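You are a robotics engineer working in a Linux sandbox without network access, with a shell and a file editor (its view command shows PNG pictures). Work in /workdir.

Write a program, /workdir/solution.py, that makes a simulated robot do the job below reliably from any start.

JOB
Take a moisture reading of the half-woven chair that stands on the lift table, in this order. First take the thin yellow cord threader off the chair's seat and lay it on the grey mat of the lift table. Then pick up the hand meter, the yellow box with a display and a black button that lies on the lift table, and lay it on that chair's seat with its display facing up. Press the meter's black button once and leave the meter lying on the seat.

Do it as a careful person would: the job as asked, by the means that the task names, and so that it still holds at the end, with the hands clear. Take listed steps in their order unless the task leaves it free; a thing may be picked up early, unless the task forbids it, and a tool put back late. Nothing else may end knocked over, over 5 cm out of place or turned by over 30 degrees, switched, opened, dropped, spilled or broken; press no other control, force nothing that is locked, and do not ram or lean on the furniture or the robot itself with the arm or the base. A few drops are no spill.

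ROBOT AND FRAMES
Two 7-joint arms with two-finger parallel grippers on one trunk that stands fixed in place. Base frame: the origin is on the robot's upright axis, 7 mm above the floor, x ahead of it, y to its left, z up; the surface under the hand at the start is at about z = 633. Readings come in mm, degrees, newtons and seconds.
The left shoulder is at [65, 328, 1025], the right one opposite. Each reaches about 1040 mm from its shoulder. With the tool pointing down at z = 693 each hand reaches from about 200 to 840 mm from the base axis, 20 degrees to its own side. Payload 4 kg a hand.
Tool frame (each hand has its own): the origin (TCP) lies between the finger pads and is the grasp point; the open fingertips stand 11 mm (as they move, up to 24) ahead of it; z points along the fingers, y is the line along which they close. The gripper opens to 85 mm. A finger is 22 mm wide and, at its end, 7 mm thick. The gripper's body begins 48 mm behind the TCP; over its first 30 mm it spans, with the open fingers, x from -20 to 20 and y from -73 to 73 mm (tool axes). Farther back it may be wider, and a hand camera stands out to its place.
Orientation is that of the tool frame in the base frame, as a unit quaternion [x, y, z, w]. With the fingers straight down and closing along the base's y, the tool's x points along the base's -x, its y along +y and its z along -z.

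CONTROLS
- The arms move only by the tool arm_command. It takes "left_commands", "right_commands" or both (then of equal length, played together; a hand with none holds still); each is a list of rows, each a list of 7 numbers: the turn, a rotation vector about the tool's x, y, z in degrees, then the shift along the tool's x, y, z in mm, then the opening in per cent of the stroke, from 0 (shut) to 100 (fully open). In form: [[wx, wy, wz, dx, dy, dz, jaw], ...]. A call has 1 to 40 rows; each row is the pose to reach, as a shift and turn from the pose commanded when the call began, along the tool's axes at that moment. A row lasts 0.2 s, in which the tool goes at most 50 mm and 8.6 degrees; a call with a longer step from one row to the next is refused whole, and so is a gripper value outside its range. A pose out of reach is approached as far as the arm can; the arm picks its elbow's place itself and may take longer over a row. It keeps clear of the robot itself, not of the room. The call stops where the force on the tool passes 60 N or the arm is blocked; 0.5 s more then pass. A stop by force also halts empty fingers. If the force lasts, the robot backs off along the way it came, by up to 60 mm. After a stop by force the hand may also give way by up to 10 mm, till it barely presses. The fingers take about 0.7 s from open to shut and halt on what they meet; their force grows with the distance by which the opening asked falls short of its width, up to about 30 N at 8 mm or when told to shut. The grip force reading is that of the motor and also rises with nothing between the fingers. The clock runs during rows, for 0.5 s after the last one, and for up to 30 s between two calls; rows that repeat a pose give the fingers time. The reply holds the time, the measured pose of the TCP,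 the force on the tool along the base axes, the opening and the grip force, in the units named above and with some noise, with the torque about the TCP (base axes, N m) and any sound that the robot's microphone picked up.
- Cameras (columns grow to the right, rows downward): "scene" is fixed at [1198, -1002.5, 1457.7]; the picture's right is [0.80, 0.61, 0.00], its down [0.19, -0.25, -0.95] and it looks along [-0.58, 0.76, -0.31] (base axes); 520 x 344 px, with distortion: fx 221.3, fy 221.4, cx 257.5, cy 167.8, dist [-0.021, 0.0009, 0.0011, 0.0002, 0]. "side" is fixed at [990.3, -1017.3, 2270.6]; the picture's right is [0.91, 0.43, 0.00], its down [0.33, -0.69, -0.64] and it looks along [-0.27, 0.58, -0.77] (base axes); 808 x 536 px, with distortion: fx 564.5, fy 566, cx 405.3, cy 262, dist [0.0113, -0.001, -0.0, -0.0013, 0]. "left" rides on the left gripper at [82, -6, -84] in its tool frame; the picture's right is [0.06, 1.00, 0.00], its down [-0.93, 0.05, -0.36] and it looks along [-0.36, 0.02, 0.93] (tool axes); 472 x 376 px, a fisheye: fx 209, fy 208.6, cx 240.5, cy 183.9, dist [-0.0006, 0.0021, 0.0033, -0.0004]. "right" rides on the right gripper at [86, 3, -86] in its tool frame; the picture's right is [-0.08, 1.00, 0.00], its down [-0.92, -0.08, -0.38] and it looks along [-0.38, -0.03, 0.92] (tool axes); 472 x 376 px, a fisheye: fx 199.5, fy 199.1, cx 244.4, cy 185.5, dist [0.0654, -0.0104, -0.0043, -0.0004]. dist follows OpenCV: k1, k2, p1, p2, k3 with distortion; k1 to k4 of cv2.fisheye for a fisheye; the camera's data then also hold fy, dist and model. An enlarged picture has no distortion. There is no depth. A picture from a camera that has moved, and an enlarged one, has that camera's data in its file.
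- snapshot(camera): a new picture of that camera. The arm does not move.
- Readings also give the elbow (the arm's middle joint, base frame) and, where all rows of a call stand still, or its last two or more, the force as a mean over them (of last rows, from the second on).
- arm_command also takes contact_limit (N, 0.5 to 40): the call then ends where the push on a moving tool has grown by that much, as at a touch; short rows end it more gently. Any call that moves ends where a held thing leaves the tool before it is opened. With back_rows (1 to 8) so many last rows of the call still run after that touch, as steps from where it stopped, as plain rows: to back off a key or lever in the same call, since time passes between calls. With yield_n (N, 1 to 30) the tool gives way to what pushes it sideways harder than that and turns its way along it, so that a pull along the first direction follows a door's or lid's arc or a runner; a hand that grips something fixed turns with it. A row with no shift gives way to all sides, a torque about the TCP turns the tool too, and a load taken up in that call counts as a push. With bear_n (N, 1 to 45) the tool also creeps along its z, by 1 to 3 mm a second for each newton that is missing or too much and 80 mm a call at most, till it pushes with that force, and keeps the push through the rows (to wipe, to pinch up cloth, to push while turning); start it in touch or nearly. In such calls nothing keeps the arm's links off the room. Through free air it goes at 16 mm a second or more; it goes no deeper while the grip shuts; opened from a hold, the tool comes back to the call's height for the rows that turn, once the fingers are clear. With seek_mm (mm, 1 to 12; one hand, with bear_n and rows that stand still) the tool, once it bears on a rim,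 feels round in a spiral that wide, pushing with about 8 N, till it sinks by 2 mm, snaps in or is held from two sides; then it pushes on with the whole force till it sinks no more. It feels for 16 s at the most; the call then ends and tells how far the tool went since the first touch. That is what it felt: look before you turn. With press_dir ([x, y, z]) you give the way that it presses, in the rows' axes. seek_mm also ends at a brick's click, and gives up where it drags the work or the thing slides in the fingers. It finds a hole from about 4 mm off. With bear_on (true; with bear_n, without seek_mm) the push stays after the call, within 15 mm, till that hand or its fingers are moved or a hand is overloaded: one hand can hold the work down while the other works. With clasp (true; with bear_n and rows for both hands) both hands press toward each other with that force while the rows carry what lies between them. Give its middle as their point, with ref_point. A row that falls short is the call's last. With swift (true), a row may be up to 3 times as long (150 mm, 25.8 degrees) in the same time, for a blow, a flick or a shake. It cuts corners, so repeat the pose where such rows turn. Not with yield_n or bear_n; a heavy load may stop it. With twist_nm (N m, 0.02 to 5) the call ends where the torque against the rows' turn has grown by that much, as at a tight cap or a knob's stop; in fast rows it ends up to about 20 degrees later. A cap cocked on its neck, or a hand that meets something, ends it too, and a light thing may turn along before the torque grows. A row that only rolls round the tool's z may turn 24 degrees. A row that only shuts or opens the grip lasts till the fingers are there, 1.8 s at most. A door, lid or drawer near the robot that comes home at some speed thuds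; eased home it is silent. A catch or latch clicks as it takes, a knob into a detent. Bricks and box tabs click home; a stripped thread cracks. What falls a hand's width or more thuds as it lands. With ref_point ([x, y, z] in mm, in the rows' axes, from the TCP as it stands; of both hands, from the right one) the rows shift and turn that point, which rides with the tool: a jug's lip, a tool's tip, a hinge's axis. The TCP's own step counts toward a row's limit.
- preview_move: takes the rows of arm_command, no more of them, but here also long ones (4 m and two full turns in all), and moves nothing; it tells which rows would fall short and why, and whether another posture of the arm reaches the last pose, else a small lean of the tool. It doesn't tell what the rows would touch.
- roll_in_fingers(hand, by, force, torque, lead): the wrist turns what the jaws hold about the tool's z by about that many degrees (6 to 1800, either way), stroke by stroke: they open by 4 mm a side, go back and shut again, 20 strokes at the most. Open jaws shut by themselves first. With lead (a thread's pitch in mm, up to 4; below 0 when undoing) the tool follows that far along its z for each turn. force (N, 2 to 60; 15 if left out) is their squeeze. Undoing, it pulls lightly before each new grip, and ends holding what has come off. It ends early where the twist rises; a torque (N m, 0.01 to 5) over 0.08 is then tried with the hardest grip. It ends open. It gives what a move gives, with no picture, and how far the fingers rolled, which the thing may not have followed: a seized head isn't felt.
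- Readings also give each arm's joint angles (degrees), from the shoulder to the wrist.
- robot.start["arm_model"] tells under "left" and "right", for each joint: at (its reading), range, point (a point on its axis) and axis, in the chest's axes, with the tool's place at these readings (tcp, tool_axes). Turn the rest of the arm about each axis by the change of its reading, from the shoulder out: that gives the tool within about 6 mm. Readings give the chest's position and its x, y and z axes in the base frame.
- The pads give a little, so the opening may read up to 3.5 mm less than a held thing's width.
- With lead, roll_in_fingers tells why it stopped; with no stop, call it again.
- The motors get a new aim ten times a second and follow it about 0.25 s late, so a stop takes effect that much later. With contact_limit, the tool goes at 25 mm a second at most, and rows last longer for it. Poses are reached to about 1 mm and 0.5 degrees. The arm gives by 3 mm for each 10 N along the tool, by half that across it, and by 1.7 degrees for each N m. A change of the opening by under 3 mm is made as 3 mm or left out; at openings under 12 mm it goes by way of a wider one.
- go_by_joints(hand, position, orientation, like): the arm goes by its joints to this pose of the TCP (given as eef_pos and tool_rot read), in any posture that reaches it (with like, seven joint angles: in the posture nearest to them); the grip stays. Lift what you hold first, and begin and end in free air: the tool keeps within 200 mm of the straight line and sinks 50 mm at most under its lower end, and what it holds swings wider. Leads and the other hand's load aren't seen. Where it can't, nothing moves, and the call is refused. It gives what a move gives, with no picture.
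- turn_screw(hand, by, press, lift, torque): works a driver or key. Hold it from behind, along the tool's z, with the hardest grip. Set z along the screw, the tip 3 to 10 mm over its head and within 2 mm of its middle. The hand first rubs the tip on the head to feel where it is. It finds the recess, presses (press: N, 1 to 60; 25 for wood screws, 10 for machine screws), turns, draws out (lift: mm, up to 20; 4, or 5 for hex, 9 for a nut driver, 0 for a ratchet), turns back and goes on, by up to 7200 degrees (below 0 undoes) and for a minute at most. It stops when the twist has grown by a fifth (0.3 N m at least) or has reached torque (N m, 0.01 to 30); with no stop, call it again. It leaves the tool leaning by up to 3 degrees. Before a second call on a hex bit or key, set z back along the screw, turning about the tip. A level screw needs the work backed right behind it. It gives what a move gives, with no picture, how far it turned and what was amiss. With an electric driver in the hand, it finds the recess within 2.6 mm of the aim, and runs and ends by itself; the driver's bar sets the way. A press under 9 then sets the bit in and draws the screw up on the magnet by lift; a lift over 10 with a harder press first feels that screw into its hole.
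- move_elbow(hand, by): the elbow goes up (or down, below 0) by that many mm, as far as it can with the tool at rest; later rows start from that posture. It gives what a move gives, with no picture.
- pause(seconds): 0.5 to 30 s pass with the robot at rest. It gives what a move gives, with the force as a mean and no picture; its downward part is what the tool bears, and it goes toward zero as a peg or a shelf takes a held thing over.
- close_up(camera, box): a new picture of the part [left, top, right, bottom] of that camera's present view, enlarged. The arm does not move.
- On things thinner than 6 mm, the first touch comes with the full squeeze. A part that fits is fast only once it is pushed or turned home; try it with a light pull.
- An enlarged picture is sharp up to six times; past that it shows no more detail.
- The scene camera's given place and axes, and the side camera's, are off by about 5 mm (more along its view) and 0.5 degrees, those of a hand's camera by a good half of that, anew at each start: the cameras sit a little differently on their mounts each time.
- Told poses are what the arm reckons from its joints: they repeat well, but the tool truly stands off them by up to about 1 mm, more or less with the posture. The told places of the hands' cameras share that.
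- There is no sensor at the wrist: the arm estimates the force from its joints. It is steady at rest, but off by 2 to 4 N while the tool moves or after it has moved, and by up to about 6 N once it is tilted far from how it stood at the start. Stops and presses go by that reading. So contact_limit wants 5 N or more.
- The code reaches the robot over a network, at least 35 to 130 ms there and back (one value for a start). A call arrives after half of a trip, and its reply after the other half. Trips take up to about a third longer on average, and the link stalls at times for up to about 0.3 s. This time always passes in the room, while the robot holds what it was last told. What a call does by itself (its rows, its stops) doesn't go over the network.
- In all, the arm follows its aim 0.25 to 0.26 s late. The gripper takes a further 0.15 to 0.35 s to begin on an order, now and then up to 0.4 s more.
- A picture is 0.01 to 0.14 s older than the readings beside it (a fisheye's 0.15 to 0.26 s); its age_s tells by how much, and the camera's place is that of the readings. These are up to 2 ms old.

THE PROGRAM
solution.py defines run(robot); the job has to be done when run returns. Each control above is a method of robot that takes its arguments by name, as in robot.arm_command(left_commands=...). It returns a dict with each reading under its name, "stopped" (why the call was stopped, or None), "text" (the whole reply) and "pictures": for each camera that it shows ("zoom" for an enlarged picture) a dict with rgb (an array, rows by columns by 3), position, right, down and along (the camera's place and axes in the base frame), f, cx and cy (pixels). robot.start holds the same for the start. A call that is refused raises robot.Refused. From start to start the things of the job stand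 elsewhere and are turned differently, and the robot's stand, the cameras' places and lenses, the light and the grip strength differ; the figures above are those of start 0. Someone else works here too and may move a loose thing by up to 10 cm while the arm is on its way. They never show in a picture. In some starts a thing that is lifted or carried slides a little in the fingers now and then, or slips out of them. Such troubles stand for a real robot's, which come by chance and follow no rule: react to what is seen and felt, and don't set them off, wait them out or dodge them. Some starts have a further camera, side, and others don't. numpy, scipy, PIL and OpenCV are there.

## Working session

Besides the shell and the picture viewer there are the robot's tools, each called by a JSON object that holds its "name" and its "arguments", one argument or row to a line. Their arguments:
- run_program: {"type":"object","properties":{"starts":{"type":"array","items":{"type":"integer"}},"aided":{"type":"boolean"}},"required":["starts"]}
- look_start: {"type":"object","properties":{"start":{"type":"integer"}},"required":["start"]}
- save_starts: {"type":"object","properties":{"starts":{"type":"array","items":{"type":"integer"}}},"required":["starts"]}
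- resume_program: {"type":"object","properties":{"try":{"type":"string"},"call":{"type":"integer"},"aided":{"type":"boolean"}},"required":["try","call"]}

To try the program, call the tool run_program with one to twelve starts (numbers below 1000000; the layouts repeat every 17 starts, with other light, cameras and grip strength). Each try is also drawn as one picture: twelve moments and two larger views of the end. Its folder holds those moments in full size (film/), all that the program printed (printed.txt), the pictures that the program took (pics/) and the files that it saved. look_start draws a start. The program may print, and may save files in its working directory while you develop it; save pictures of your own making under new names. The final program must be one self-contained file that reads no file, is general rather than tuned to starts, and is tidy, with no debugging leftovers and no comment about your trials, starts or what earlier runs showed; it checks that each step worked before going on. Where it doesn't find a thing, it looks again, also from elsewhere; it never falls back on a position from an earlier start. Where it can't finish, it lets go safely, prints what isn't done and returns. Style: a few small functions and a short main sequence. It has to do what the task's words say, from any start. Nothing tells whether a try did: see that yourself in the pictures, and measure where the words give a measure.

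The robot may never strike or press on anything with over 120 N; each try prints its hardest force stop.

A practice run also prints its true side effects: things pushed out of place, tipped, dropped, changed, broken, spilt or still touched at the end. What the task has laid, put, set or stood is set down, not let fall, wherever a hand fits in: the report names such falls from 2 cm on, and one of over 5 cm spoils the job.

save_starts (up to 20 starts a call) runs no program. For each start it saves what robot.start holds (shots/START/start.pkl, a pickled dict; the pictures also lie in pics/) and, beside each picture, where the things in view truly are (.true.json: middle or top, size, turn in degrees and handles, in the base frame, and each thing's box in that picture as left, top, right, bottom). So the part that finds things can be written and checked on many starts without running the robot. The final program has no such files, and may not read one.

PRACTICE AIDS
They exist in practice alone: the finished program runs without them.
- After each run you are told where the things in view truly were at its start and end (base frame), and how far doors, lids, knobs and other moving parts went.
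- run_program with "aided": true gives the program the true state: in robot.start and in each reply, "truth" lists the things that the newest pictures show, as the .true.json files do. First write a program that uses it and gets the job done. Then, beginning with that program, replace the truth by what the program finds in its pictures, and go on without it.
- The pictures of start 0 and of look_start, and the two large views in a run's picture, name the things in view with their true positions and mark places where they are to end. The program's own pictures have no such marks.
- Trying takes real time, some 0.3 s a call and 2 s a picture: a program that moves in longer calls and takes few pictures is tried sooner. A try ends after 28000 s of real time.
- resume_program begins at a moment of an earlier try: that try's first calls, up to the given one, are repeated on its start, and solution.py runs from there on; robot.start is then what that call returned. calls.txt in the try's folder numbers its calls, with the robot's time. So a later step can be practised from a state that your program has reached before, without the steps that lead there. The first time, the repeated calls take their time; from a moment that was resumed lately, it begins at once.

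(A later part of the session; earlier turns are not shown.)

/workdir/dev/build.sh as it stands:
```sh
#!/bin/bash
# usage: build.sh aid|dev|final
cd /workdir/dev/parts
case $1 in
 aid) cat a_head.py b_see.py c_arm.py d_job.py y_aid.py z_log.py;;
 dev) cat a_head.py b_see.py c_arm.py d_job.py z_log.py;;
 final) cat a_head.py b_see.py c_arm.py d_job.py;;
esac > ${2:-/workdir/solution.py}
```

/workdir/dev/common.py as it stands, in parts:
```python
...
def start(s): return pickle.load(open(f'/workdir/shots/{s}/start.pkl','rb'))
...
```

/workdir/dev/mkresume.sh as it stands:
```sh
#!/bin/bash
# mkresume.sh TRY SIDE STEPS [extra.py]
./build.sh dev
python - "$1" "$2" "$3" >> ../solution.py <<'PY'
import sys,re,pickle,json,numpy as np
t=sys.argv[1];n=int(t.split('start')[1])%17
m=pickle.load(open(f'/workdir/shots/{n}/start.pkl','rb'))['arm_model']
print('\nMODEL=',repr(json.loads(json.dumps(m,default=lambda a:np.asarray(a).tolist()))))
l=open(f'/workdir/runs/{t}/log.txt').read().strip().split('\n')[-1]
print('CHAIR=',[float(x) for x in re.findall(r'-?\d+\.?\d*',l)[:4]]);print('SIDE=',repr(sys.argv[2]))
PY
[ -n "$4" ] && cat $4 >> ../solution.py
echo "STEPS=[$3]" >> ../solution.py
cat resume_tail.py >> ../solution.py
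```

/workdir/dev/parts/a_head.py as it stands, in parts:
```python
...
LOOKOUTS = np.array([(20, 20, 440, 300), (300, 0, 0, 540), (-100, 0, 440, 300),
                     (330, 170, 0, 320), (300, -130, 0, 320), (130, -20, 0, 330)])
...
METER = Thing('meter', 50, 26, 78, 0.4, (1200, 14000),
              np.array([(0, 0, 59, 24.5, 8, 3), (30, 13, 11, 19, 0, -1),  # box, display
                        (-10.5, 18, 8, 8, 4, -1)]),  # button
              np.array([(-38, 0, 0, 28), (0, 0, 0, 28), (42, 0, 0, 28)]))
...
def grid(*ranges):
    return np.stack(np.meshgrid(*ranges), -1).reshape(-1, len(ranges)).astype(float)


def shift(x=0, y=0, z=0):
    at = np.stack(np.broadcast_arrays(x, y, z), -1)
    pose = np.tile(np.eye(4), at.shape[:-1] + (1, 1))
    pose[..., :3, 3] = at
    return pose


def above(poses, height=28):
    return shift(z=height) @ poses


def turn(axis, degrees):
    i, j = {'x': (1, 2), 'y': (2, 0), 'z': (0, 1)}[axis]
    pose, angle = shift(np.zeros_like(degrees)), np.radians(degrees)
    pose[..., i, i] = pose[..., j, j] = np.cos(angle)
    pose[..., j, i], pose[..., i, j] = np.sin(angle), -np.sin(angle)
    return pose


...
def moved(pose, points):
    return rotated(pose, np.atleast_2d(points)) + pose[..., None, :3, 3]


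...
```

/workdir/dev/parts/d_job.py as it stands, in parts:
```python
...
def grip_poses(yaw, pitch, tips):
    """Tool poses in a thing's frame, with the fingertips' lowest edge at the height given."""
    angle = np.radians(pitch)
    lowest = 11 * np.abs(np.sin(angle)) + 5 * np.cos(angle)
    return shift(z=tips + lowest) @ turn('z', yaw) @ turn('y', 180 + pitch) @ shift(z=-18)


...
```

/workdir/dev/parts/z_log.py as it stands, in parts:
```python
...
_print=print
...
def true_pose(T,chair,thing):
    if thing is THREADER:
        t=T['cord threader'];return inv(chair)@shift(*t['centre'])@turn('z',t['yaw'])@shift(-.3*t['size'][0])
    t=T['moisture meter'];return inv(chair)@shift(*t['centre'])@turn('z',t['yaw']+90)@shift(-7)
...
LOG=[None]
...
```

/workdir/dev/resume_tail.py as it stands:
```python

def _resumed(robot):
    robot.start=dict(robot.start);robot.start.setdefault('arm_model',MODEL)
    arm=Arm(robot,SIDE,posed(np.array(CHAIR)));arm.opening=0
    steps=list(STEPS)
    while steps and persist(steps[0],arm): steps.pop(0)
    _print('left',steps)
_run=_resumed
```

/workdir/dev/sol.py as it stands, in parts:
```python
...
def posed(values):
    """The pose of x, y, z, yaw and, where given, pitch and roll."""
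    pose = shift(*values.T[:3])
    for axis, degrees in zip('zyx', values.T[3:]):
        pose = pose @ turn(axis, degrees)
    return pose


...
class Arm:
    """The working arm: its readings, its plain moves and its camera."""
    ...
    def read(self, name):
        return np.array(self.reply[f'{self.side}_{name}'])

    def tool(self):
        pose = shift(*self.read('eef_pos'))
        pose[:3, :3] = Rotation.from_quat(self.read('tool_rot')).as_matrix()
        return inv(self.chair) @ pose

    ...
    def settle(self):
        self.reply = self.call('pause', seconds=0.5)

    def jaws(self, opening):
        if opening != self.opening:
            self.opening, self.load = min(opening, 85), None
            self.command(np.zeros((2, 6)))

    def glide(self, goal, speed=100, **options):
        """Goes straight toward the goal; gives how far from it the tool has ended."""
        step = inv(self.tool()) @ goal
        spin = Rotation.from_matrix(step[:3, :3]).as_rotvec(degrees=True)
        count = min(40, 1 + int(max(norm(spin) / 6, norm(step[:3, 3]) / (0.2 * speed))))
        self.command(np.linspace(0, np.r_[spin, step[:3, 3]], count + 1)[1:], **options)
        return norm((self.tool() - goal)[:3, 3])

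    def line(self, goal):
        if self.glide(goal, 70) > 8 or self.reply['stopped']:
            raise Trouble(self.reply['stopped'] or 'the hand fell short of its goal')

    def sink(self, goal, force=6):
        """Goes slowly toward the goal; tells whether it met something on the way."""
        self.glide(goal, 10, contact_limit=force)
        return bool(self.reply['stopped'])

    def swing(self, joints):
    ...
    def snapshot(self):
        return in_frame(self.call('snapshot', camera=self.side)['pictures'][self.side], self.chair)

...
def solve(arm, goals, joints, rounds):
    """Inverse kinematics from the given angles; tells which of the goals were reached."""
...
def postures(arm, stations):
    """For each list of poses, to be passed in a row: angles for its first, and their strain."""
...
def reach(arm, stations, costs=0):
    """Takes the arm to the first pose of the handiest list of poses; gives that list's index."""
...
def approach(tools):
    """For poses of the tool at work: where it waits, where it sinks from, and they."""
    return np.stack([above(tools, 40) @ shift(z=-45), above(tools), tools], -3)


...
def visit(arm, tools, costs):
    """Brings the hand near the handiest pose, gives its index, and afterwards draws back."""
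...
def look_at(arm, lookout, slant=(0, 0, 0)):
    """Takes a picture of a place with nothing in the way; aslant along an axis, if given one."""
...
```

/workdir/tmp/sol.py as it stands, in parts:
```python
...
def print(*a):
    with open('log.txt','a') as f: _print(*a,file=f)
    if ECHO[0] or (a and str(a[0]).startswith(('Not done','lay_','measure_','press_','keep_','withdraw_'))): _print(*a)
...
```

{"name": "resume_program", "arguments": {
  "try": "033_start21429",
  "call": 122,
  "aided": true
}}

```text
start 21429: the program ran to its end; ended at 196 s after 35 calls; force stops 0; side effects: none; picture: runs/035_start21429/film.png
truly, at the start (base frame, mm): cord threader middle [813.0, -231.0, 1090.0], turned -120.0 degrees; lift table mat top [605.0, -147.0, 642.0], turned -134.0 degrees; moisture meter middle [526.0, -545.0, 655.0], turned 37.0 degrees; half-woven chair middle [677.0, -200.0, 1037.0], turned -131.0 degrees; moisture meter read button middle [536.0, -559.0, 674.0], slid to -0.0 (shut 0.0, open 4.0); dark tie cord middle [382.0, -383.0, 796.0]
truly, at the end (base frame, mm): cord threader middle [455.0, -365.0, 649.0], turned -99.0 degrees; lift table mat top [605.0, -147.0, 642.0], turned -134.0 degrees; moisture meter middle [483.0, -517.0, 655.0], turned 1.0 degrees; half-woven chair middle [677.0, -200.0, 1037.0], turned -131.0 degrees; moisture meter read button middle [483.0, -534.0, 674.0], slid to -0.0 (shut 0.0, open 4.0); dark tie cord middle [382.0, -383.0, 796.0]; awl middle [455.0, -436.0, 656.0], turned 40.0 degrees; packing wedge middle [517.0, -317.0, 651.0], turned 111.0 degrees; air stapler middle [669.0, -612.0, 655.0], turned -134.0 degrees; air stapler trigger middle [702.0, -584.0, 653.0],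 slid to -0.0 (shut 0.0, open 6.0); pliers middle [396.0, -345.0, 648.0], turned -112.0 degrees; blue pliers handle middle [327.0, -344.0, 648.0], turned to 62.0 degrees (shut 0.0, open 110.0); lift table platform middle [710.0, -242.0, 616.0], slid to -0.0 (shut -200.0, open 120.0)
truly, parts that move: moisture meter read button slides from 0 (shut) to 4 (open) mm: -0 at the start, -0 to -0 on the way, -0 at the end; air stapler trigger slides from 0 (shut) to 6 (open) mm: -0 at the start, -0 to -0 on the way, -0 at the end; blue pliers handle turns from 0 (shut) to 110 (open) degrees: 62 at the start, 62 to 62 on the way, 62 at the end; lift table platform slides from -200 (shut) to 120 (open) mm: -0 at the start, -0 to -0 on the way, -0 at the end; lift table pump pedal turns from 0 (shut) to 30 (open) degrees: -0 at the start, -0 to -0 on the way, -0 at the end; lift table outer arms turns from -30 (shut) to 25 (open) degrees: -0 at the start, -0 to -0 on the way, -0 at the end
start 0 177.2 z 29.0 gap 50.7 43.1 [-0.3 -1.1  1. ] in hand [ 9.1 -0.5 20.7] [319.7 141.8  12.5] 0 None
lift 0 178.4 z 56.0 gap 50.7 43.3 [-0.5 -1.2 -1.8] in hand [ 9.6  0.  20. ] [320.5 142.5  40.5] 0 None
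wait 0 180.0 z 110.0 gap 50.7 43.2 [ 0.4 -0.7 -2.4] in hand [ 9.  -0.6 20.2] [318.7 126.3  94.5] 0 None
swing0 0 182.3 z 246.0 gap 50.1 40.5 [-0.8 -0.8 -2.3] in hand [ 9.5  0.  21.5] [363.9 102.  227.5] 8 None
swing1 0 184.4 z 110.0 gap 50.1 40.7 [-0.6 -0.2 -1.4] in hand [ 9.5  0.2 20.9] [320.1 126.2  93.5] 3 None
swing2 0 186.5 z 246.0 gap 50.1 40.3 [ 0.4 -0.7 -2. ] in hand [ 9.1 -0.8 20.8] [363.1 101.4 227.5] 8 None
swing3 0 188.6 z 110.0 gap 50.1 40.4 [ 1.4 -0.4 -2.1] in hand [ 8.7 -0.2 20.8] [319.4 125.6  93.5] 2 None
swing4 0 190.8 z 246.0 gap 50.1 40.3 [ 0.5  0.2 -3.6] in hand [ 9.4 -0.  20.9] [363.1 101.4 227.5] 8 None
swing5 0 193.1 z 110.0 gap 50.1 40.1 [-2.1 -2.8 -0.1] in hand [ 8.7 -0.1 21.6] [319.4 125.6  92.5] 4 None
swing6 0 195.6 z 247.0 gap 36.1 1.8 [0.4 1.2 0.3] in hand [-78.1  -6.8 221.8] [363.6  65.9  12.5] 0 stopped (right hand): the held thing left the tool; the commanded pose is now the measured one
left []
```

```bash
cd /workdir/dev; cat > stage3.py <<'EOF'
def carry(arm):
    if DONE: return
    DONE.append(1)
    def truth():
        t=LOG[0].T['moisture meter'];return t,moved(inv(arm.chair),t['centre'])[0]
    arm.opening=78
    q1=np.array(Q1,float)
    for cyc in range(CYCLES):
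        squeeze=SQ[cyc%len(SQ)]
        arm.jaws(78);arm.snapshot();t,c=truth()
        if t['tilt']>15 or c[2]<0: _print('end',t);return
        P=true_pose(LOG[0].T,arm.chair,METER)
        if cyc:
            end,pitch=grid((0,180),(10,20)).T
            tools=P@shift(15)@grip_poses(end,pitch,-11)
            i=reach(arm,approach(tools));arm.glide(above(tools[i]));arm.glide(tools[i],30)
        arm.jaws(squeeze);arm.load=METER;arm.grip=inv(P)@arm.tool();T0=arm.tool();t0=arm.reply['clock']
        h0=moved(inv(arm.tool()),c)[0];lost=False;f0=arm.read('finger_force');g0=arm.read('finger_gap')
        arm.glide(above(arm.tool(),80));q0=arm.read('joint angles')
        q1=solve(arm,above(arm.tool(),130)[None],q0[None],30)[0][0]
        for k in range(SW):
            if arm.reply['stopped']: lost=True;break
            try: arm.swing(q1 if k%2==0 else q0)
            except Trouble as e: pass
        arm.snapshot();t,c=truth()
        msg=(cyc,'ask',squeeze,g0,f0,'held %.0f s'%(arm.reply['clock']-t0),'z',arm.tool()[2,3].round(),'gap',arm.read('finger_gap'))
        if lost or arm.reply['stopped']:
            was=moved(arm.tool(),h0)[0];arm.settle();arm.settle();arm.snapshot();t,c=truth()
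            _print(*msg,'LOST off',(c-was)[:2],'tilt',t['tilt'])
        else:
            _print(*msg,'slid',moved(inv(arm.tool()),c)[0]-h0,t['tilt'])
            arm.glide(above(T0,20));arm.sink(above(T0,-5),15);arm.jaws(78);arm.glide(above(T0,80))
DONE=[];Q1=[113,-54,99,108,72,72,-81];SQ=[46,0];CYCLES=10;SW=20
EOF
./mkresume.sh 033_start21429 right "carry" stage3.py
```

```text
(no output)
```

{"name": "resume_program", "arguments": {
  "try": "033_start21429",
  "call": 121,
  "aided": true
}}

```text
start 21429: the program ran to its end; ended at 619 s after 288 calls; force stops 0; side effects: none; picture: runs/036_start21429/film.png
truly, at the start (base frame, mm): cord threader middle [813.0, -231.0, 1090.0], turned -120.0 degrees; lift table mat top [605.0, -147.0, 642.0], turned -134.0 degrees; moisture meter middle [526.0, -545.0, 655.0], turned 37.0 degrees; half-woven chair middle [677.0, -200.0, 1037.0], turned -131.0 degrees; moisture meter read button middle [536.0, -559.0, 674.0], slid to -0.0 (shut 0.0, open 4.0); dark tie cord middle [382.0, -383.0, 796.0]
truly, at the end (base frame, mm): cord threader middle [455.0, -365.0, 649.0], turned -99.0 degrees; lift table mat top [605.0, -147.0, 642.0], turned -134.0 degrees; moisture meter middle [519.0, -557.0, 655.0], turned 46.0 degrees; half-woven chair middle [677.0, -200.0, 1037.0], turned -131.0 degrees; moisture meter read button middle [531.0, -569.0, 674.0], slid to -0.0 (shut 0.0, open 4.0); awl middle [455.0, -436.0, 656.0], turned 40.0 degrees; dark tie cord middle [382.0, -383.0, 796.0]; air stapler middle [669.0, -612.0, 655.0], turned -134.0 degrees; air stapler trigger middle [702.0, -584.0, 653.0], slid to -0.0 (shut 0.0, open 6.0); packing wedge middle [517.0, -317.0, 651.0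], turned 111.0 degrees; pliers middle [396.0, -345.0, 648.0], turned -112.0 degrees; blue pliers handle middle [327.0, -344.0, 648.0], turned to 62.0 degrees (shut 0.0, open 110.0); lift table platform middle [710.0, -242.0, 616.0], slid to -0.0 (shut -200.0, open 120.0); black strap end middle [220.0, -311.0, 535.0]
truly, parts that move: moisture meter read button slides from 0 (shut) to 4 (open) mm: -0 at the start, -0 to 0.7 on the way, -0 at the end; air stapler trigger slides from 0 (shut) to 6 (open) mm: -0 at the start, -0 to -0 on the way, -0 at the end; blue pliers handle turns from 0 (shut) to 110 (open) degrees: 62 at the start, 62 to 62 on the way, 62 at the end; lift table platform slides from -200 (shut) to 120 (open) mm: -0 at the start, -0 to -0 on the way, -0 at the end; lift table pump pedal turns from 0 (shut) to 30 (open) degrees: -0 at the start, -0 to -0 on the way, -0 at the end; lift table outer arms turns from -30 (shut) to 25 (open) degrees: -0 at the start, -0 to -0 on the way, -0 at the end
0 ask 46 47.6 2.4 held 36 s z 120.0 gap 46.5 slid [-18.5 -21.8  72. ] 0
1 ask 0 50.1 43.9 held 35 s z 107.0 gap 50.1 slid [-1.8  0.2  7.4] 13
2 ask 46 50.1 17.3 held 35 s z 107.0 gap 50.1 slid [-2.3  0.2 12.9] 22
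3 ask 0 50.1 44.3 held 1 s z 99.0 gap 20.7 LOST off [-1.4 -4. ] tilt 0
4 ask 46 50.1 17.1 held 34 s z 106.0 gap 50.1 slid [-1.4 -0.2  9.3] 15
5 ask 0 50.1 43.4 held 35 s z 106.0 gap 50.1 slid [-1.9 -0.2  5.5] 8
6 ask 46 50.1 17.5 held 35 s z 106.0 gap 50.1 slid [-0.5  0.5  3. ] 5
7 ask 0 50.1 43.2 held 35 s z 107.0 gap 50.1 slid [-1.8  0.2  9. ] 17
8 ask 46 50.1 17.3 held 34 s z 106.0 gap 50.1 slid [-0.5  0.1  2.4] 6
9 ask 0 50.1 43.5 held 34 s z 106.0 gap 50.1 slid [ 0.  -1.  -0.8] 0
left []
```

```bash
cd /workdir/dev; sed -i "s/q1=solve(arm,above(arm.tool(),130)\[None\],q0\[None\],30)\[0\]\[0\]/G=turn('z',-27)@arm.tool();G[:3,3]=(335,100,300);q1=solve(arm,G[None],q0[None],30)[0][0]/; s/CYCLES=10;SW=20/CYCLES=40;SW=6/; s/        if cyc:/        if not cyc: arm.glide(above(arm.tool(),80))\n        if 1:/; s/'slid',moved(inv(arm.tool()),c)\[0\]-h0/'slid',(moved(inv(arm.tool()),c)[0]-h0)[2].round(1)/; s/msg=(cyc,'ask',squeeze,g0,f0,/msg=(cyc,'ask',squeeze,'end',end[i],/; s/,'gap',arm.read('finger_gap'))/)/" stage3.py; ./mkresume.sh 033_start21429 right "carry" stage3.py
```

```text
(no output)
```

{"name": "resume_program", "arguments": {
  "try": "033_start21429",
  "call": 121,
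  "aided": true
}}

```text
start 21429: the program ran to its end; ended at 411 s after 133 calls; force stops 0; side effects: meter on the floor; meter was dropped, not set down; moisture meter was let fall 62 cm into its place; picture: runs/037_start21429/film.png
truly, at the start (base frame, mm): cord threader middle [813.0, -231.0, 1090.0], turned -120.0 degrees; lift table mat top [605.0, -147.0, 642.0], turned -134.0 degrees; moisture meter middle [526.0, -545.0, 655.0], turned 37.0 degrees; half-woven chair middle [677.0, -200.0, 1037.0], turned -131.0 degrees; moisture meter read button middle [536.0, -559.0, 674.0], slid to -0.0 (shut 0.0, open 4.0); dark tie cord middle [382.0, -383.0, 796.0]
truly, at the end (base frame, mm): cord threader middle [455.0, -365.0, 649.0], turned -99.0 degrees; lift table mat top [605.0, -147.0, 642.0], turned -134.0 degrees; moisture meter middle [457.0, -673.0, 22.0], turned -52.0 degrees; half-woven chair middle [677.0, -200.0, 1037.0], turned -131.0 degrees; moisture meter read button middle [444.0, -684.0, 41.0], slid to -0.0 (shut 0.0, open 4.0); awl middle [455.0, -436.0, 656.0], turned 40.0 degrees; dark tie cord middle [382.0, -383.0, 796.0]; air stapler middle [669.0, -612.0, 655.0], turned -134.0 degrees; air stapler trigger middle [702.0, -584.0, 653.0], slid to -0.0 (shut 0.0, open 6.0); pliers middle [396.0, -345.0, 648.0], turned -112.0 degrees; packing wedge middle [517.0, -317.0, 651.0], turned 111.0 degrees; blue pliers handle middle [327.0, -344.0, 648.0], turned to 62.0 degrees (shut 0.0, open 110.0); black strap end middle [220.0, -311.0, 535.0]; lift table platform middle [710.0, -242.0, 616.0], slid to -0.0 (shut -200.0, open 120.0)
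truly, parts that move: moisture meter read button slides from 0 (shut) to 4 (open) mm: -0 at the start, -0 to -0 on the way, -0 at the end; air stapler trigger slides from 0 (shut) to 6 (open) mm: -0 at the start, -0 to -0 on the way, -0 at the end; blue pliers handle turns from 0 (shut) to 110 (open) degrees: 62 at the start, 62 to 62 on the way, 62 at the end; lift table platform slides from -200 (shut) to 120 (open) mm: -0 at the start, -0 to -0 on the way, -0 at the end; lift table pump pedal turns from 0 (shut) to 30 (open) degrees: -0 at the start, -0 to -0 on the way, -0 at the end; lift table outer arms turns from -30 (shut) to 25 (open) degrees: -0 at the start, -0 to -0 on the way, -0 at the end
0 ask 46 end 0.0 held 17 s z 106.0 slid 3.8 5
1 ask 0 end 0.0 held 2 s z 108.0 LOST off [ 37. -11.] tilt 8
2 ask 46 end 0.0 held 16 s z 102.0 slid 2.8 1
3 ask 0 end 0.0 held 16 s z 103.0 slid 3.1 2
4 ask 46 end 0.0 held 17 s z 105.0 slid 2.1 6
5 ask 0 end 0.0 held 18 s z 103.0 slid 1.4 9
6 ask 46 end 0.0 held 18 s z 102.0 slid 5.4 3
7 ask 0 end 0.0 held 18 s z 102.0 slid 0.3 12
end {'name': 'moisture meter', 'centre': [457.0, -673.0, 22.0], 'size': [50.0, 134.0, 26.0], 'yaw': -52.0, 'tilt': 0, 'foot_top_z': [9.0, 35.0]}
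left []
```

```bash
cd /workdir; grep "true meter" runs/037_start21429/log.txt | cut -c1-100; tail -16 runs/037_start21429/log.txt | cut -c1-190; grep -B3 -A3 "left the tool" runs/037_start21429/log.txt | cut -c1-190
```

```text
   true meter [379.6 117.2  29.5] in hand [15.5 -0.5 20.8]
   true meter [415.5 106.3  10.5] in hand [-8.2 36.7 97.1]
   true meter [416.4 108.4  27.5] in hand [15.1 -0.1 20.3]
   true meter [428.1 111.9  23.5] in hand [14.1  0.1 20.8]
   true meter [ 505.   147.8 -620.5] in hand [-59.2  75.9 642.2]
118 t=380.9 cpu=0.0 arm_c p=[430.2  95.8  48.8] z=[  1.  17. -98.] gap=78.7 F=[-1.2 -1.4  0. ] q=[108 -73 118 112  95  57 -84]  
119 t=382.6 cpu=0.0 arm_c p=[432.   95.5  21.4] z=[  1.  17. -98.] gap=78.7 F=[-1.   0.5 -0.6] q=[109 -76 120 112  99  56 -86]  
120 t=384.8 cpu=0.0 arm_c p=[432.3  95.6  21.8] z=[  0.  17. -98.] gap=53.5 F=[-1.  -0.4 -0.4] q=[109 -76 120 112  99  56 -86]  
121 t=386.3 cpu=0.0 arm_c p=[431.8  95.5 101.7] z=[  1.  17. -99.] gap=53.5 F=[ 0.5 -1.5 -3.6] q=[106 -68 112 113  87  60 -79]  
122 t=388.5 cpu=0.0 go_by p=[334.5 100.  299.9] z=[  8.  15. -99.] gap=53.5 F=[ 0.  -1.2 -1.6] q=[120 -49 103  92  59  80 -95] 0.0 
123 t=391.4 cpu=0.0 go_by p=[431.4  96.1 102.4] z=[  0.  17. -98.] gap=53.5 F=[-1.6 -0.8 -2. ] q=[106 -68 112 113  87  60 -79] 0.0 
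124 t=394.3 cpu=0.0 go_by p=[335.1 100.6 299.9] z=[  8.  15. -99.] gap=53.5 F=[-1.7 -0.8 -2.4] q=[120 -49 103  93  59  80 -96] 0.0 
125 t=397.2 cpu=0.0 go_by p=[431.   96.  101.9] z=[  0.  17. -98.] gap=53.5 F=[-1.8  1.8 -1.9] q=[106 -67 112 113  87  60 -80] 0.0 
126 t=400.1 cpu=0.0 go_by p=[334.7 100.6 300.1] z=[  8.  15. -99.] gap=53.5 F=[ 1.3 -1.7 -2. ] q=[120 -49 103  92  59  80 -95] 0.0 
127 t=402.4 cpu=0.0 go_by p=[431.5  95.2 102. ] z=[  1.  17. -99.] gap=53.5 F=[0.2 0.8 0.2] q=[106 -67 112 113  87  60 -79] 0.0 
129 t=404.0 cpu=0.0 arm_c p=[432.4  96.2  41.8] z=[  1.  17. -99.] gap=53.2 F=[ 0.6  0.  -0.2] q=[108 -74 118 112  96  57 -84]  
130 t=407.1 cpu=0.0 arm_c p=[433.   96.1  22.8] z=[ -1.  17. -98.] gap=53.2 F=[-5.6  0.6 12.9] q=[108 -76 119 112  99  56 -85]  
131 t=409.5 cpu=0.0 arm_c p=[433.1  96.   22.8] z=[ -0.  17. -98.] gap=78.1 F=[-1.6  0.  -1.2] q=[108 -76 119 112  99  56 -85]  heard: thud
   true meter [ 505.   147.8 -620.5] in hand [-59.2  75.9 642.2]
132 t=410.9 cpu=0.0 arm_c p=[431.4  94.9  96.1] z=[  0.  18. -98.] gap=78.1 F=[-1.5  0.2 -0.5] q=[106 -68 112 113  88  60 -80]  
chair [ 672.9 -200.   642.5] -131.2 ([677.0, -200.0], 642.0, -131.0)
22 t=213.4 cpu=0.0 arm_c p=[379.   98.8  53.3] z=[  1.  17. -99.] gap=78.4 F=[-0.6  1.2  0.8] q=[116 -73 117 109  92  58 -88]  
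23 t=215.0 cpu=0.0 arm_c p=[378.9  99.4  26.9] z=[  1.  17. -99.] gap=78.4 F=[-1.3  1.2 -0.5] q=[116 -76 119 109  96  58 -90]  
24 t=217.0 cpu=0.0 arm_c p=[379.4  99.3  27. ] z=[  1.  17. -99.] gap=50.1 F=[-2.1 -0.5  0.3] q=[116 -75 119 109  96  57 -90]  
25 t=218.5 cpu=0.0 arm_c p=[378.6  99.3 107.6] z=[  1.  18. -98.] gap=39.2 F=[-2.  -0.5  0.1] q=[114 -67 112 110  85  61 -85]  stopped in row 5 (right hand): the held thing left the tool; th
   true meter [415.5 106.3  10.5] in hand [-8.2 36.7 97.1]
27 t=219.6 cpu=0.0 pause p=[378.9  99.1 108.1] z=[  1.  17. -98.] gap=0.0 F=[-2.1 -0.9 -0.8] q=[114 -67 112 110  85  62 -85]  
28 t=220.7 cpu=0.0 pause p=[378.9  99.1 108. ] z=[  1.  17. -98.] gap=0.0 F=[-2.1 -0.8 -0.8] q=[114 -67 112 110  85  61 -85]  
```

```bash
cd /workdir/dev; cat > stage3.py <<'EOF'
def carry(arm):
    if DONE: return
    DONE.append(1)
    def truth():
        t=LOG[0].T['moisture meter'];return t,moved(inv(arm.chair),t['centre'])[0]
    arm.opening=78;arm.glide(above(arm.tool(),80));n={}
    for cyc in range(CYCLES):
      try:
        squeeze=SQ[cyc%len(SQ)]
        arm.jaws(78);arm.snapshot();t,c=truth()
        if t['tilt']>15 or c[2]<0: _print('end',cyc,t);break
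        P=true_pose(LOG[0].T,arm.chair,METER)
        g=shift(15)@grip_poses(0,20,-11);tool=P@g
        if norm((arm.tool()-tool)[:3,:3])>.7: reach(arm,approach(tool[None]))
        arm.glide(above(tool,40));arm.glide(tool,50)
        arm.jaws(squeeze);arm.load=METER;arm.grip=inv(P)@arm.tool();t0=arm.reply['clock']
        if arm.read('finger_gap')<49: arm.jaws(78);arm.glide(above(arm.tool(),80));continue
        n[squeeze]=n.get(squeeze,0)+1
        h0=moved(inv(arm.tool()),c)[0];T0=shift(325,110,13)@turn('z',-95)@g
        with suppress(Trouble):
            arm.line(above(arm.tool()));arm.line(above(T0,80));q0=arm.read('joint angles')
            G=turn('z',-27)@arm.tool();G[:3,3]=(335,100,330);q1=solve(arm,G[None],q0[None],30)[0][0]
            arm.swing(q1);arm.swing(q0)
        msg=(cyc,'ask',squeeze,'held %.1f s'%(arm.reply['clock']-t0),'z',arm.tool()[2,3].round(),'gap',arm.read('finger_gap'))
        if arm.reply['stopped']:
            was=moved(arm.tool(),h0)[0];arm.settle();arm.snapshot();t,c=truth()
            _print(*msg,'LOST off',(c-was)[:2],'tilt',t['tilt'])
        else:
            arm.glide(above(T0,14));arm.sink(above(T0,-5),10);arm.jaws(78);arm.glide(above(T0,60))
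      except Trouble as e: _print(cyc,e)
    _print(n)
DONE=[];SQ=[44,0];CYCLES=70
EOF
./mkresume.sh 033_start21429 right "carry" stage3.py
```

```text
(no output)
```

{"name": "resume_program", "arguments": {
  "try": "033_start21429",
  "call": 121,
  "aided": true
}}

```text
start 21429: the program ran to its end; ended at 679 s after 351 calls; force stops 0; side effects: meter tipped; meter was dropped, not set down; moisture meter was let fall 13 cm into its place; picture: runs/038_start21429/film.png
truly, at the start (base frame, mm): cord threader middle [813.0, -231.0, 1090.0], turned -120.0 degrees; lift table mat top [605.0, -147.0, 642.0], turned -134.0 degrees; moisture meter middle [526.0, -545.0, 655.0], turned 37.0 degrees; half-woven chair middle [677.0, -200.0, 1037.0], turned -131.0 degrees; moisture meter read button middle [536.0, -559.0, 674.0], slid to -0.0 (shut 0.0, open 4.0); dark tie cord middle [382.0, -383.0, 796.0]
truly, at the end (base frame, mm): cord threader middle [455.0, -365.0, 649.0], turned -99.0 degrees; lift table mat top [605.0, -147.0, 642.0], turned -134.0 degrees; moisture meter middle [557.0, -454.0, 662.0], turned -137.0 degrees; half-woven chair middle [677.0, -200.0, 1037.0], turned -131.0 degrees; moisture meter read button middle [570.0, -468.0, 648.0], slid to 1.1 (shut 0.0, open 4.0); dark tie cord middle [382.0, -383.0, 796.0]; awl middle [455.0, -436.0, 656.0], turned 40.0 degrees; air stapler middle [669.0, -612.0, 655.0], turned -134.0 degrees; air stapler trigger middle [702.0, -584.0, 653.0], slid to -0.0 (shut 0.0, open 6.0); packing wedge middle [515.0, -311.0, 651.0], turned 111.0 degrees; pliers middle [396.0, -345.0, 648.0], turned -112.0 degrees; blue pliers handle middle [327.0, -344.0, 648.0],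 turned to 62.0 degrees (shut 0.0, open 110.0); lift table platform middle [710.0, -242.0, 616.0], slid to -0.0 (shut -200.0, open 120.0)
truly, parts that move: moisture meter read button slides from 0 (shut) to 4 (open) mm: -0 at the start, -0 to 1.3 on the way, 1.1 at the end; air stapler trigger slides from 0 (shut) to 6 (open) mm: -0 at the start, -0 to -0 on the way, -0 at the end; blue pliers handle turns from 0 (shut) to 110 (open) degrees: 62 at the start, 62 to 62 on the way, 62 at the end; lift table platform slides from -200 (shut) to 120 (open) mm: -0 at the start, -0 to -0 on the way, -0 at the end; lift table pump pedal turns from 0 (shut) to 30 (open) degrees: -0 at the start, -0 to -0 on the way, -0 at the end; lift table outer arms turns from -30 (shut) to 25 (open) degrees: -0 at the start, -0 to -0 on the way, -0 at the end
1 ask 0 held 3.8 s z 151.0 gap 22.4 LOST off [ 1.  -7.6] tilt 0
2 ask 44 held 4.5 s z 252.0 gap 43.7 LOST off [-18.3  -7.8] tilt 0
3 ask 0 held 3.8 s z 127.0 gap 32.8 LOST off [ 2.2 -9.5] tilt 0
6 ask 44 held 1.5 s z 55.0 gap 43.7 LOST off [-1.   1.6] tilt 0
9 ask 0 held 1.3 s z 55.0 gap 39.2 LOST off [ 0.1 -0.6] tilt 0
14 ask 44 held 1.3 s z 56.0 gap 43.7 LOST off [-0.1 -1.1] tilt 0
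15 ask 0 held 2.5 s z 108.0 gap 25.2 LOST off [-5.4 -3.9] tilt 0
19 ask 0 held 1.5 s z 55.0 gap 39.2 LOST off [-2.2 -2.2] tilt 0
21 ask 0 held 1.5 s z 62.0 gap 36.1 LOST off [-3.8  0.5] tilt 0
23 ask 0 held 2.2 s z 104.0 gap 38.4 LOST off [ 3.2 -0.2] tilt 0
28 ask 44 held 2.4 s z 107.0 gap 43.7 LOST off [-2.1 -6.3] tilt 0
31 ask 0 held 4.1 s z 231.0 gap 30.5 LOST off [-80.1 -53.7] tilt 172
end 32 {'name': 'moisture meter', 'centre': [557.0, -454.0, 662.0], 'size': [50.0, 134.0, 26.0], 'yaw': -137.0, 'tilt': 172, 'foot_top_z': [640.0, 684.0]}
{44: 16, 0: 16}
left []
```

```bash
cd /workdir/dev; cat > stage.py <<'EOF'
def transfer(arm,P,grips,places,width):
    st=postures(arm,approach((places@grips[:,None]).reshape(-1,4,4)))[1].reshape(len(grips),-1).min(1)
    arm.jaws(width+28)
    with visit(arm,P@grips,st) as i:
        arm.line(above(P@grips[i]));arm.glide(P@grips[i],30);arm.jaws(0);arm.load=METER;arm.grip=grips[i]
    with visit(arm,places@grips[i],0) as k:
        T=places[k]@grips[i];arm.line(above(T));arm.sink(above(T,-10));arm.jaws(width+28)
        arm.glide(arm.tool()@shift(z=-40))
    arm.snapshot();t=LOG[0].T['moisture meter'];c=moved(inv(arm.chair),t['centre'])[0];_print('staged',c,t['tilt'],'z axis',places[k][:3,2])
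    return places[k]
def to_side(arm,yaws=None,at=(330,110)):
    arm.jaws(78);look_at(arm,LOOKOUTS[1])
    P=true_pose(LOG[0].T,arm.chair,METER)
    g=shift(38)@grip_poses(np.array([0,180,0,180.]),np.array([45,45,-45,-45.]),-9);g=g[g[:,0,2]<0]
    E=transfer(arm,P,g,shift(340,110,59)@turn('z',np.arange(0,360,15.))@turn('y',-90),50)
    S=turn('x',np.array([90,-90.]))
    best=None
    for s in S:
        try: return transfer(arm,E,inv(s)@g,shift(*at,25)@turn('z',np.arange(0,360,15.) if yaws is None else np.array(yaws,float))@s,26)
        except Trouble as e: _print('stage',e)
def stage(arm):
    if STAGED: return
    STAGED.append(1);arm.opening=1
    to_side(arm)
STAGED=[]
EOF
./mkresume.sh 028_start21429 right "stage,lay_meter_on_seat" stage.py; grep -n "meter" ../runs/028_start22449/log.txt | head -3 | cut -c1-100; for s in 22449 23463 25516 26531 27544 28568; do echo $s $((s%17)) $(grep -m1 -B1 "fit meter" ../runs/028_start$s/log.txt | head -1 | cut -c1-60); done
```

```text
47:   fit meter view [361.4 119.5  13.   78.7] 1.02 [ 69 -19   2] err 
48:   fit meter zoom [ 362.8  125.2   13.  -101.4] 0.97 [83 83 76] err 
51:   fit meter zoom [ 361.6  125.4   13.  -101.3] 0.98 [82 64 76] err 
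22449 9 55 t=84.3 cpu=0.0 go_by p=[322.3 63. 439. ] z=[ -8. -20. -
23463 3 49 t=87.6 cpu=0.0 arm_c p=[259.9 -11. 91.2] z=[ 1. -81. -
25516 16 54 t=84.1 cpu=0.0 arm_c p=[250.8 -6.4 87.9] z=[-14. -82. -
26531 11 49 t=73.3 cpu=0.0 arm_c p=[294. -44. 90.2] z=[-71. -44. -
27544 4 53 t=80.2 cpu=0.0 go_by p=[347.5 31.9 440.4] z=[-14. -12. -
28568 8 49 t=76.9 cpu=0.0 arm_c p=[302.1 -28.1 90.5] z=[-61. -55. -
```

```bash
cd /workdir/dev; ./mkresume.sh 028_start27544 right "stage,lay_meter_on_seat" stage.py
```

```text
(no output)
```

{"name": "resume_program", "arguments": {
  "try": "028_start27544",
  "call": 53,
  "aided": true
}}

```text
start 27544: the program ran to its end; ended at 125 s after 35 calls; force stops 0; side effects: none; picture: runs/039_start27544/film.png
truly, at the start (base frame, mm): cord threader middle [828.0, -177.0, 1092.0], turned -122.0 degrees; lift table mat top [622.0, -88.0, 644.0], turned -135.0 degrees; moisture meter middle [551.0, -455.0, 657.0], turned -133.0 degrees; half-woven chair middle [693.0, -142.0, 1039.0], turned -133.0 degrees; moisture meter read button middle [539.0, -443.0, 675.0], slid to -0.0 (shut 0.0, open 4.0); dark tie cord middle [393.0, -317.0, 798.0]
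truly, at the end (base frame, mm): cord threader middle [482.0, -303.0, 651.0], turned -43.0 degrees; lift table mat top [622.0, -88.0, 644.0], turned -135.0 degrees; moisture meter middle [607.0, -223.0, 1096.0], turned 138.0 degrees; half-woven chair middle [693.0, -142.0, 1039.0], turned -133.0 degrees; moisture meter read button middle [618.0, -210.0, 1114.0], slid to -0.0 (shut 0.0, open 4.0); dark tie cord middle [393.0, -317.0, 798.0]
truly, parts that move: moisture meter read button slides from 0 (shut) to 4 (open) mm: -0 at the start, -0 to -0 on the way, -0 at the end; blue pliers handle turns from 0 (shut) to 110 (open) degrees: 62 at the start, 62 to 62 on the way, 62 at the end; air stapler trigger slides from 0 (shut) to 6 (open) mm: -0 at the start, -0 to -0 on the way, -0 at the end; lift table platform slides from -200 (shut) to 120 (open) mm: -0 at the start, -0 to -0 on the way, -0 at the end; lift table outer arms turns from -30 (shut) to 25 (open) degrees: -0 at the start, -0 to -0 on the way, -0 at the end; lift table inner arms turns from -60 (shut) to 50 (open) degrees: -0 at the start, -0 to -0 on the way, -0 at the end; lift table pump pedal turns from 0 (shut) to 30 (open) degrees: -0 at the start, -0 to -0 on the way, -0 at the end
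left []
```

```bash
cd /workdir; head -8 runs/039_start27544/log.txt | cut -c1-160; cd dev; cat > t43.py <<'EOF'
from sol import *
import common as cm,re
np.set_printoptions(suppress=True,precision=1,linewidth=200)
class R: pass
def mk(t,side):
    r=R();r.start=cm.start(int(t.split('start')[1])%17)
    l=open(f'/workdir/runs/{t}/log.txt').read().strip().split('\n')[-1]
    return Arm(r,side,posed(np.array([float(x) for x in re.findall(r'-?\d+\.?\d*',l)[:4]])))
if __name__=='__main__':
  for t,side in (('028_start27544','right'),('028_start22449','right'),('028_start23463','left')):
    arm=mk(t,side);print(t)
    for z in (13,97):
      for pitch in (-45,-30,30,45,60,75):
        yaw=np.arange(0,360,30.)
        T=shift(330,110,z)@grip_poses(yaw,np.full(12,pitch),-9)
        print(z,pitch,postures(arm,approach(T))[1])
EOF
python t43.py
```

```text
1 t=81.2 cpu=0.0 pause p=[347.4  31.5 440. ] z=[-14. -12. -98.] gap=78.5 F=[-0.7 -1.3  0.3] q=[115 -48  82  80  39  98  74]  
2 t=82.9 cpu=0.0 arm_c p=[347.3  31.5 440. ] z=[-14. -12. -98.] gap=78.5 F=[-0.6 -1.3  0.3] q=[115 -48  82  80  39  98  74]  
3 t=85.5 cpu=0.4 go_by p=[354.2  45.1 438.7] z=[-14. -16. -98.] gap=78.5 F=[0.7 2.1 0.1] q=[116 -45  90  76  34  98 104] 1.0 
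stage: the arm has no clear way there
5 t=87.0 cpu=0.4 pause p=[354.3  45.  438.4] z=[-14. -16. -98.] gap=78.5 F=[0.8 2.1 0.1] q=[116 -45  90  76  34  98 104]  
6 t=88.0 cpu=0.0 pause p=[354.3  45.  438.5] z=[-14. -16. -98.] gap=78.5 F=[0.7 2.  0.1] q=[116 -45  90  76  34  98 104]  
   fit meter view [329.   95.9  13.   89.3] 0.99 [69 51 34] err [ 2.9 -3.7 -0.3  0.4]
   fit meter zoom [328.2  99.1  13.   89. ] 0.99 [83 63 79] err [ 2.1 -0.4 -0.3  0.1]
028_start27544
13 -45 [inf inf inf inf inf inf inf inf inf inf inf inf]
13 -30 [inf inf inf 1.2 1.9 1.2 1.6 1.3 2.5 3.2 2.  inf]
13 30 [1.1 0.8 0.8 1.  2.7 inf inf inf inf 1.6 2.2 1.4]
13 45 [2.2 1.9 1.9 inf inf inf inf inf inf inf inf 2.8]
13 60 [inf inf inf inf inf inf inf inf inf inf inf inf]
13 75 [inf inf inf inf inf inf inf inf inf inf inf inf]
97 -45 [inf inf inf 4.5 inf 2.  1.5 1.3 1.7 inf inf inf]
97 -30 [inf inf inf 1.  1.5 1.  1.5 1.3 1.2 1.5 2.4 inf]
97 30 [1.  0.7 0.7 1.3 3.7 inf inf inf inf 1.5 1.8 1.2]
97 45 [1.  0.8 1.4 inf inf inf inf inf inf 3.7 inf 2.2]
97 60 [1.1 0.8 inf inf inf inf inf inf inf inf inf 4.4]
97 75 [1.3 0.9 inf inf inf inf inf inf inf inf inf 6.1]
028_start22449
13 -45 [inf inf inf inf inf inf inf inf inf inf inf inf]
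13 -30 [inf inf inf 1.3 1.6 1.7 1.5 1.3 2.5 3.2 2.  inf]
13 30 [1.  0.8 0.8 1.1 3.8 inf inf inf inf 1.7 1.9 1.3]
13 45 [2.1 1.9 3.1 inf inf inf inf inf inf inf inf 2.8]
13 60 [inf inf inf inf inf inf inf inf inf inf inf inf]
13 75 [inf inf inf inf inf inf inf inf inf inf inf inf]
97 -45 [inf inf inf 4.8 inf 2.4 1.4 1.2 3.7 inf inf inf]
97 -30 [inf inf inf 1.  1.2 2.  1.5 1.2 1.2 2.1 2.6 inf]
97 30 [0.9 0.7 0.8 2.  inf inf inf inf inf 1.4 1.5 1.2]
97 45 [1.  0.8 3.4 inf inf inf inf inf inf 3.9 inf 1.5]
97 60 [1.1 0.8 inf inf inf inf inf inf inf inf inf 3.7]
97 75 [1.2 1.6 inf inf inf inf inf inf inf inf inf inf]
028_start23463
13 -45 [inf inf inf inf inf inf inf inf inf inf inf inf]
13 -30 [inf inf inf 1.4 2.3 2.7 inf 3.  2.6 3.2 1.8 inf]
13 30 [inf 3.5 2.2 1.9 5.  inf inf inf inf 0.9 1.2 3. ]
13 45 [inf inf inf 2.9 3.  7.5 inf inf inf inf 2.3 inf]
13 60 [inf inf inf inf inf inf inf inf inf inf inf inf]
13 75 [inf inf inf inf inf inf inf inf inf inf inf inf]
97 -45 [inf inf inf 3.3 1.6 inf inf inf 1.5 1.4 1.5 inf]
97 -30 [inf inf inf 1.3 1.6 2.2 inf 2.4 1.1 1.1 1.1 inf]
97 30 [4.9 2.9 1.6 1.8 1.9 inf inf inf inf 0.8 1.  2.5]
97 45 [inf inf 2.  1.7 1.9 inf inf inf inf 1.5 1.1 inf]
97 60 [inf inf 1.9 1.9 2.  inf inf inf inf inf 1.2 inf]
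97 75 [inf inf 2.7 1.9 inf inf inf inf inf inf 1.2 inf]
```

```bash
cd /workdir/dev; sed -i 's/g=shift(38)@grip_poses(np.array(\[0,180,0,180.\]),np.array(\[45,45,-45,-45.\]),-9)/g=shift(38)@grip_poses(*grid((0,180),(-45,-40,-35,-30,-25,-20,20,25,30,35,40,45)).T,-9)/' stage.py; sed -i 's/^    to_side(arm)$/    try: to_side(arm)\n    except Trouble as e: raise RuntimeError(str(e))/' stage.py; ./mkresume.sh 028_start27544 right "stage,lay_meter_on_seat" stage.py
```

```text
(no output)
```

{"name": "resume_program", "arguments": {
  "try": "028_start27544",
  "call": 53,
  "aided": true
}}

```text
start 27544: the program ran to its end; ended at 514 s after 588 calls; force stops 0; side effects: none; picture: runs/040_start27544/film.png
truly, at the start (base frame, mm): cord threader middle [828.0, -177.0, 1092.0], turned -122.0 degrees; lift table mat top [622.0, -88.0, 644.0], turned -135.0 degrees; moisture meter middle [551.0, -455.0, 657.0], turned -133.0 degrees; half-woven chair middle [693.0, -142.0, 1039.0], turned -133.0 degrees; moisture meter read button middle [539.0, -443.0, 675.0], slid to -0.0 (shut 0.0, open 4.0); dark tie cord middle [393.0, -317.0, 798.0]
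truly, at the end (base frame, mm): cord threader middle [482.0, -303.0, 651.0], turned -43.0 degrees; lift table mat top [622.0, -88.0, 644.0], turned -135.0 degrees; moisture meter middle [618.0, -206.0, 1096.0], turned -38.0 degrees; half-woven chair middle [693.0, -142.0, 1039.0], turned -133.0 degrees; moisture meter read button middle [607.0, -219.0, 1114.0], slid to -0.0 (shut 0.0, open 4.0); dark tie cord middle [393.0, -317.0, 798.0]
truly, parts that move: moisture meter read button slides from 0 (shut) to 4 (open) mm: -0 at the start, -0 to -0 on the way, -0 at the end; air stapler trigger slides from 0 (shut) to 6 (open) mm: -0 at the start, -0 to -0 on the way, -0 at the end; blue pliers handle turns from 0 (shut) to 110 (open) degrees: 62 at the start, 62 to 62 on the way, 62 at the end; lift table platform slides from -200 (shut) to 120 (open) mm: -0 at the start, -0 to -0 on the way, -0 at the end; lift table pump pedal turns from 0 (shut) to 30 (open) degrees: -0 at the start, -0 to -0 on the way, -0 at the end; lift table outer arms turns from -30 (shut) to 25 (open) degrees: -0 at the start, -0 to -0 on the way, -0 at the end; lift table inner arms turns from -60 (shut) to 50 (open) degrees: -0 at the start, -0 to -0 on the way, -0 at the end
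staged [341.4 110.7  67.3] 90 z axis [0.9 0.5 0. ]
stage the arm has no clear way there
stage the arm has no clear way there
lay_meter_on_seat: the meter is not to be seen
lay_meter_on_seat: the meter is not to be seen
lay_meter_on_seat: the meter is not to be seen
lay_meter_on_seat: the meter is not to be seen
lay_meter_on_seat: the fingers met something beside the meter
left []
```

```bash
cd /workdir/dev; python - <<'EOF'
s=open('stage.py').read()
s=s.replace("    S=turn('x'","""    v=turn('y',90)@grip_poses(np.array([0,180.]),np.array([0,0.]),32)
    E=transfer(arm,E,v,E@turn('x',np.array([90,-90.])),50)
    S=turn('x'""").replace("        except Trouble as e: _print('stage',e)\n","        except Trouble as e: _print('stage',e)\n    raise RuntimeError\n")
open('stage.py','w').write(s)
EOF
./mkresume.sh 028_start27544 right "stage,lay_meter_on_seat" stage.py
```

```text
(no output)
```

{"name": "resume_program", "arguments": {
  "try": "028_start27544",
  "call": 53,
  "aided": true
}}

```text
start 27544: the program ran to its end; ended at 105 s after 12 calls; force stops 0; side effects: meter tipped; picture: runs/041_start27544/film.png
truly, at the start (base frame, mm): cord threader middle [828.0, -177.0, 1092.0], turned -122.0 degrees; lift table mat top [622.0, -88.0, 644.0], turned -135.0 degrees; moisture meter middle [551.0, -455.0, 657.0], turned -133.0 degrees; half-woven chair middle [693.0, -142.0, 1039.0], turned -133.0 degrees; moisture meter read button middle [539.0, -443.0, 675.0], slid to -0.0 (shut 0.0, open 4.0); dark tie cord middle [393.0, -317.0, 798.0]
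truly, at the end (base frame, mm): cord threader middle [482.0, -303.0, 651.0], turned -43.0 degrees; lift table mat top [622.0, -88.0, 644.0], turned -135.0 degrees; moisture meter middle [568.0, -451.0, 669.0], turned 102.0 degrees; half-woven chair middle [693.0, -142.0, 1039.0], turned -133.0 degrees; moisture meter read button middle [551.0, -470.0, 669.0], slid to -0.0 (shut 0.0, open 4.0); air stapler middle [674.0, -553.0, 656.0], turned -136.0 degrees; air stapler trigger middle [707.0, -527.0, 654.0], slid to -0.0 (shut 0.0, open 6.0); awl middle [451.0, -366.0, 657.0], turned 19.0 degrees; dark tie cord middle [393.0, -317.0, 798.0]; packing wedge middle [530.0, -255.0, 653.0], turned 110.0 degrees; pliers middle [408.0, -280.0, 650.0], turned -113.0 degrees; blue pliers handle middle [339.0, -277.0, 650.0], turned to 62.0 degrees (shut 0.0, open 110.0); lift table platform middle [725.0, -185.0, 617.0], slid to -0.0 (shut -200.0, open 120.0)
truly, parts that move: moisture meter read button slides from 0 (shut) to 4 (open) mm: -0 at the start, -0 to -0 on the way, -0 at the end; air stapler trigger slides from 0 (shut) to 6 (open) mm: -0 at the start, -0 to -0 on the way, -0 at the end; blue pliers handle turns from 0 (shut) to 110 (open) degrees: 62 at the start, 62 to 62 on the way, 62 at the end; lift table platform slides from -200 (shut) to 120 (open) mm: -0 at the start, -0 to -0 on the way, -0 at the end; lift table pump pedal turns from 0 (shut) to 30 (open) degrees: -0 at the start, -0 to -0 on the way, -0 at the end; lift table outer arms turns from -30 (shut) to 25 (open) degrees: -0 at the start, -0 to -0 on the way, -0 at the end
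CRASH RuntimeError('stopped (right hand): the held thing left the tool; the commanded pose is now the measured one')
```

```bash
cd /workdir/dev; grep -v "^  File\|^    " ../runs/041_start27544/log.txt | cut -c1-170 | tail -14; tail -2 ../runs/041_start27544/calls.txt; ./mkresume.sh 028_start27544 right "lay_meter_on_seat"
```

```text
8 t=98.0 cpu=0.0 arm_c p=[326.3 144.5  29.8] z=[ -1. -34. -94.] gap=78.5 F=[1.2 0.6 0.4] q=[136 -84 119  61  53  81 -50]  
9 t=100.0 cpu=0.0 arm_c p=[326.4 144.6  30.2] z=[ -1. -34. -94.] gap=50.0 F=[1.1 0.8 0.8] q=[135 -84 119  61  53  80 -50]  
10 t=101.2 cpu=0.0 arm_c p=[326.8 144.9  57.7] z=[ -1. -34. -94.] gap=50.0 F=[ 0.1 -0.2 -2.2] q=[135 -81 118  62  52  82 -51]  
11 t=102.5 cpu=0.0 arm_c p=[327.7 158.7 112.3] z=[ -1. -35. -94.] gap=50.0 F=[-0.7  1.1 -0.2] q=[136 -78 116  58  50  89 -48]  
12 t=104.5 cpu=0.4 go_by p=[334.5 149.3 126.5] z=[-11. -34. -93.] gap=19.6 F=[-0.6 -0.3 -0.1] q=[129 -78 111  64  50  86 -37] 38.0 heard: thud | stopped (right hand): the
Traceback (most recent call last):
<run_path>.Trouble: stopped (right hand): the held thing left the tool; the commanded pose is now the measured one

During handling of the above exception, another exception occurred:

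Traceback (most recent call last):
RuntimeError: stopped (right hand): the held thing left the tool; the commanded pose is now the measured one

chair [ 689.6 -141.   643.7] -131.9 ([693.0, -142.0], 644.0, -133.0)
64 102.5 s arm_command
65 104.5 s go_by_joints
```

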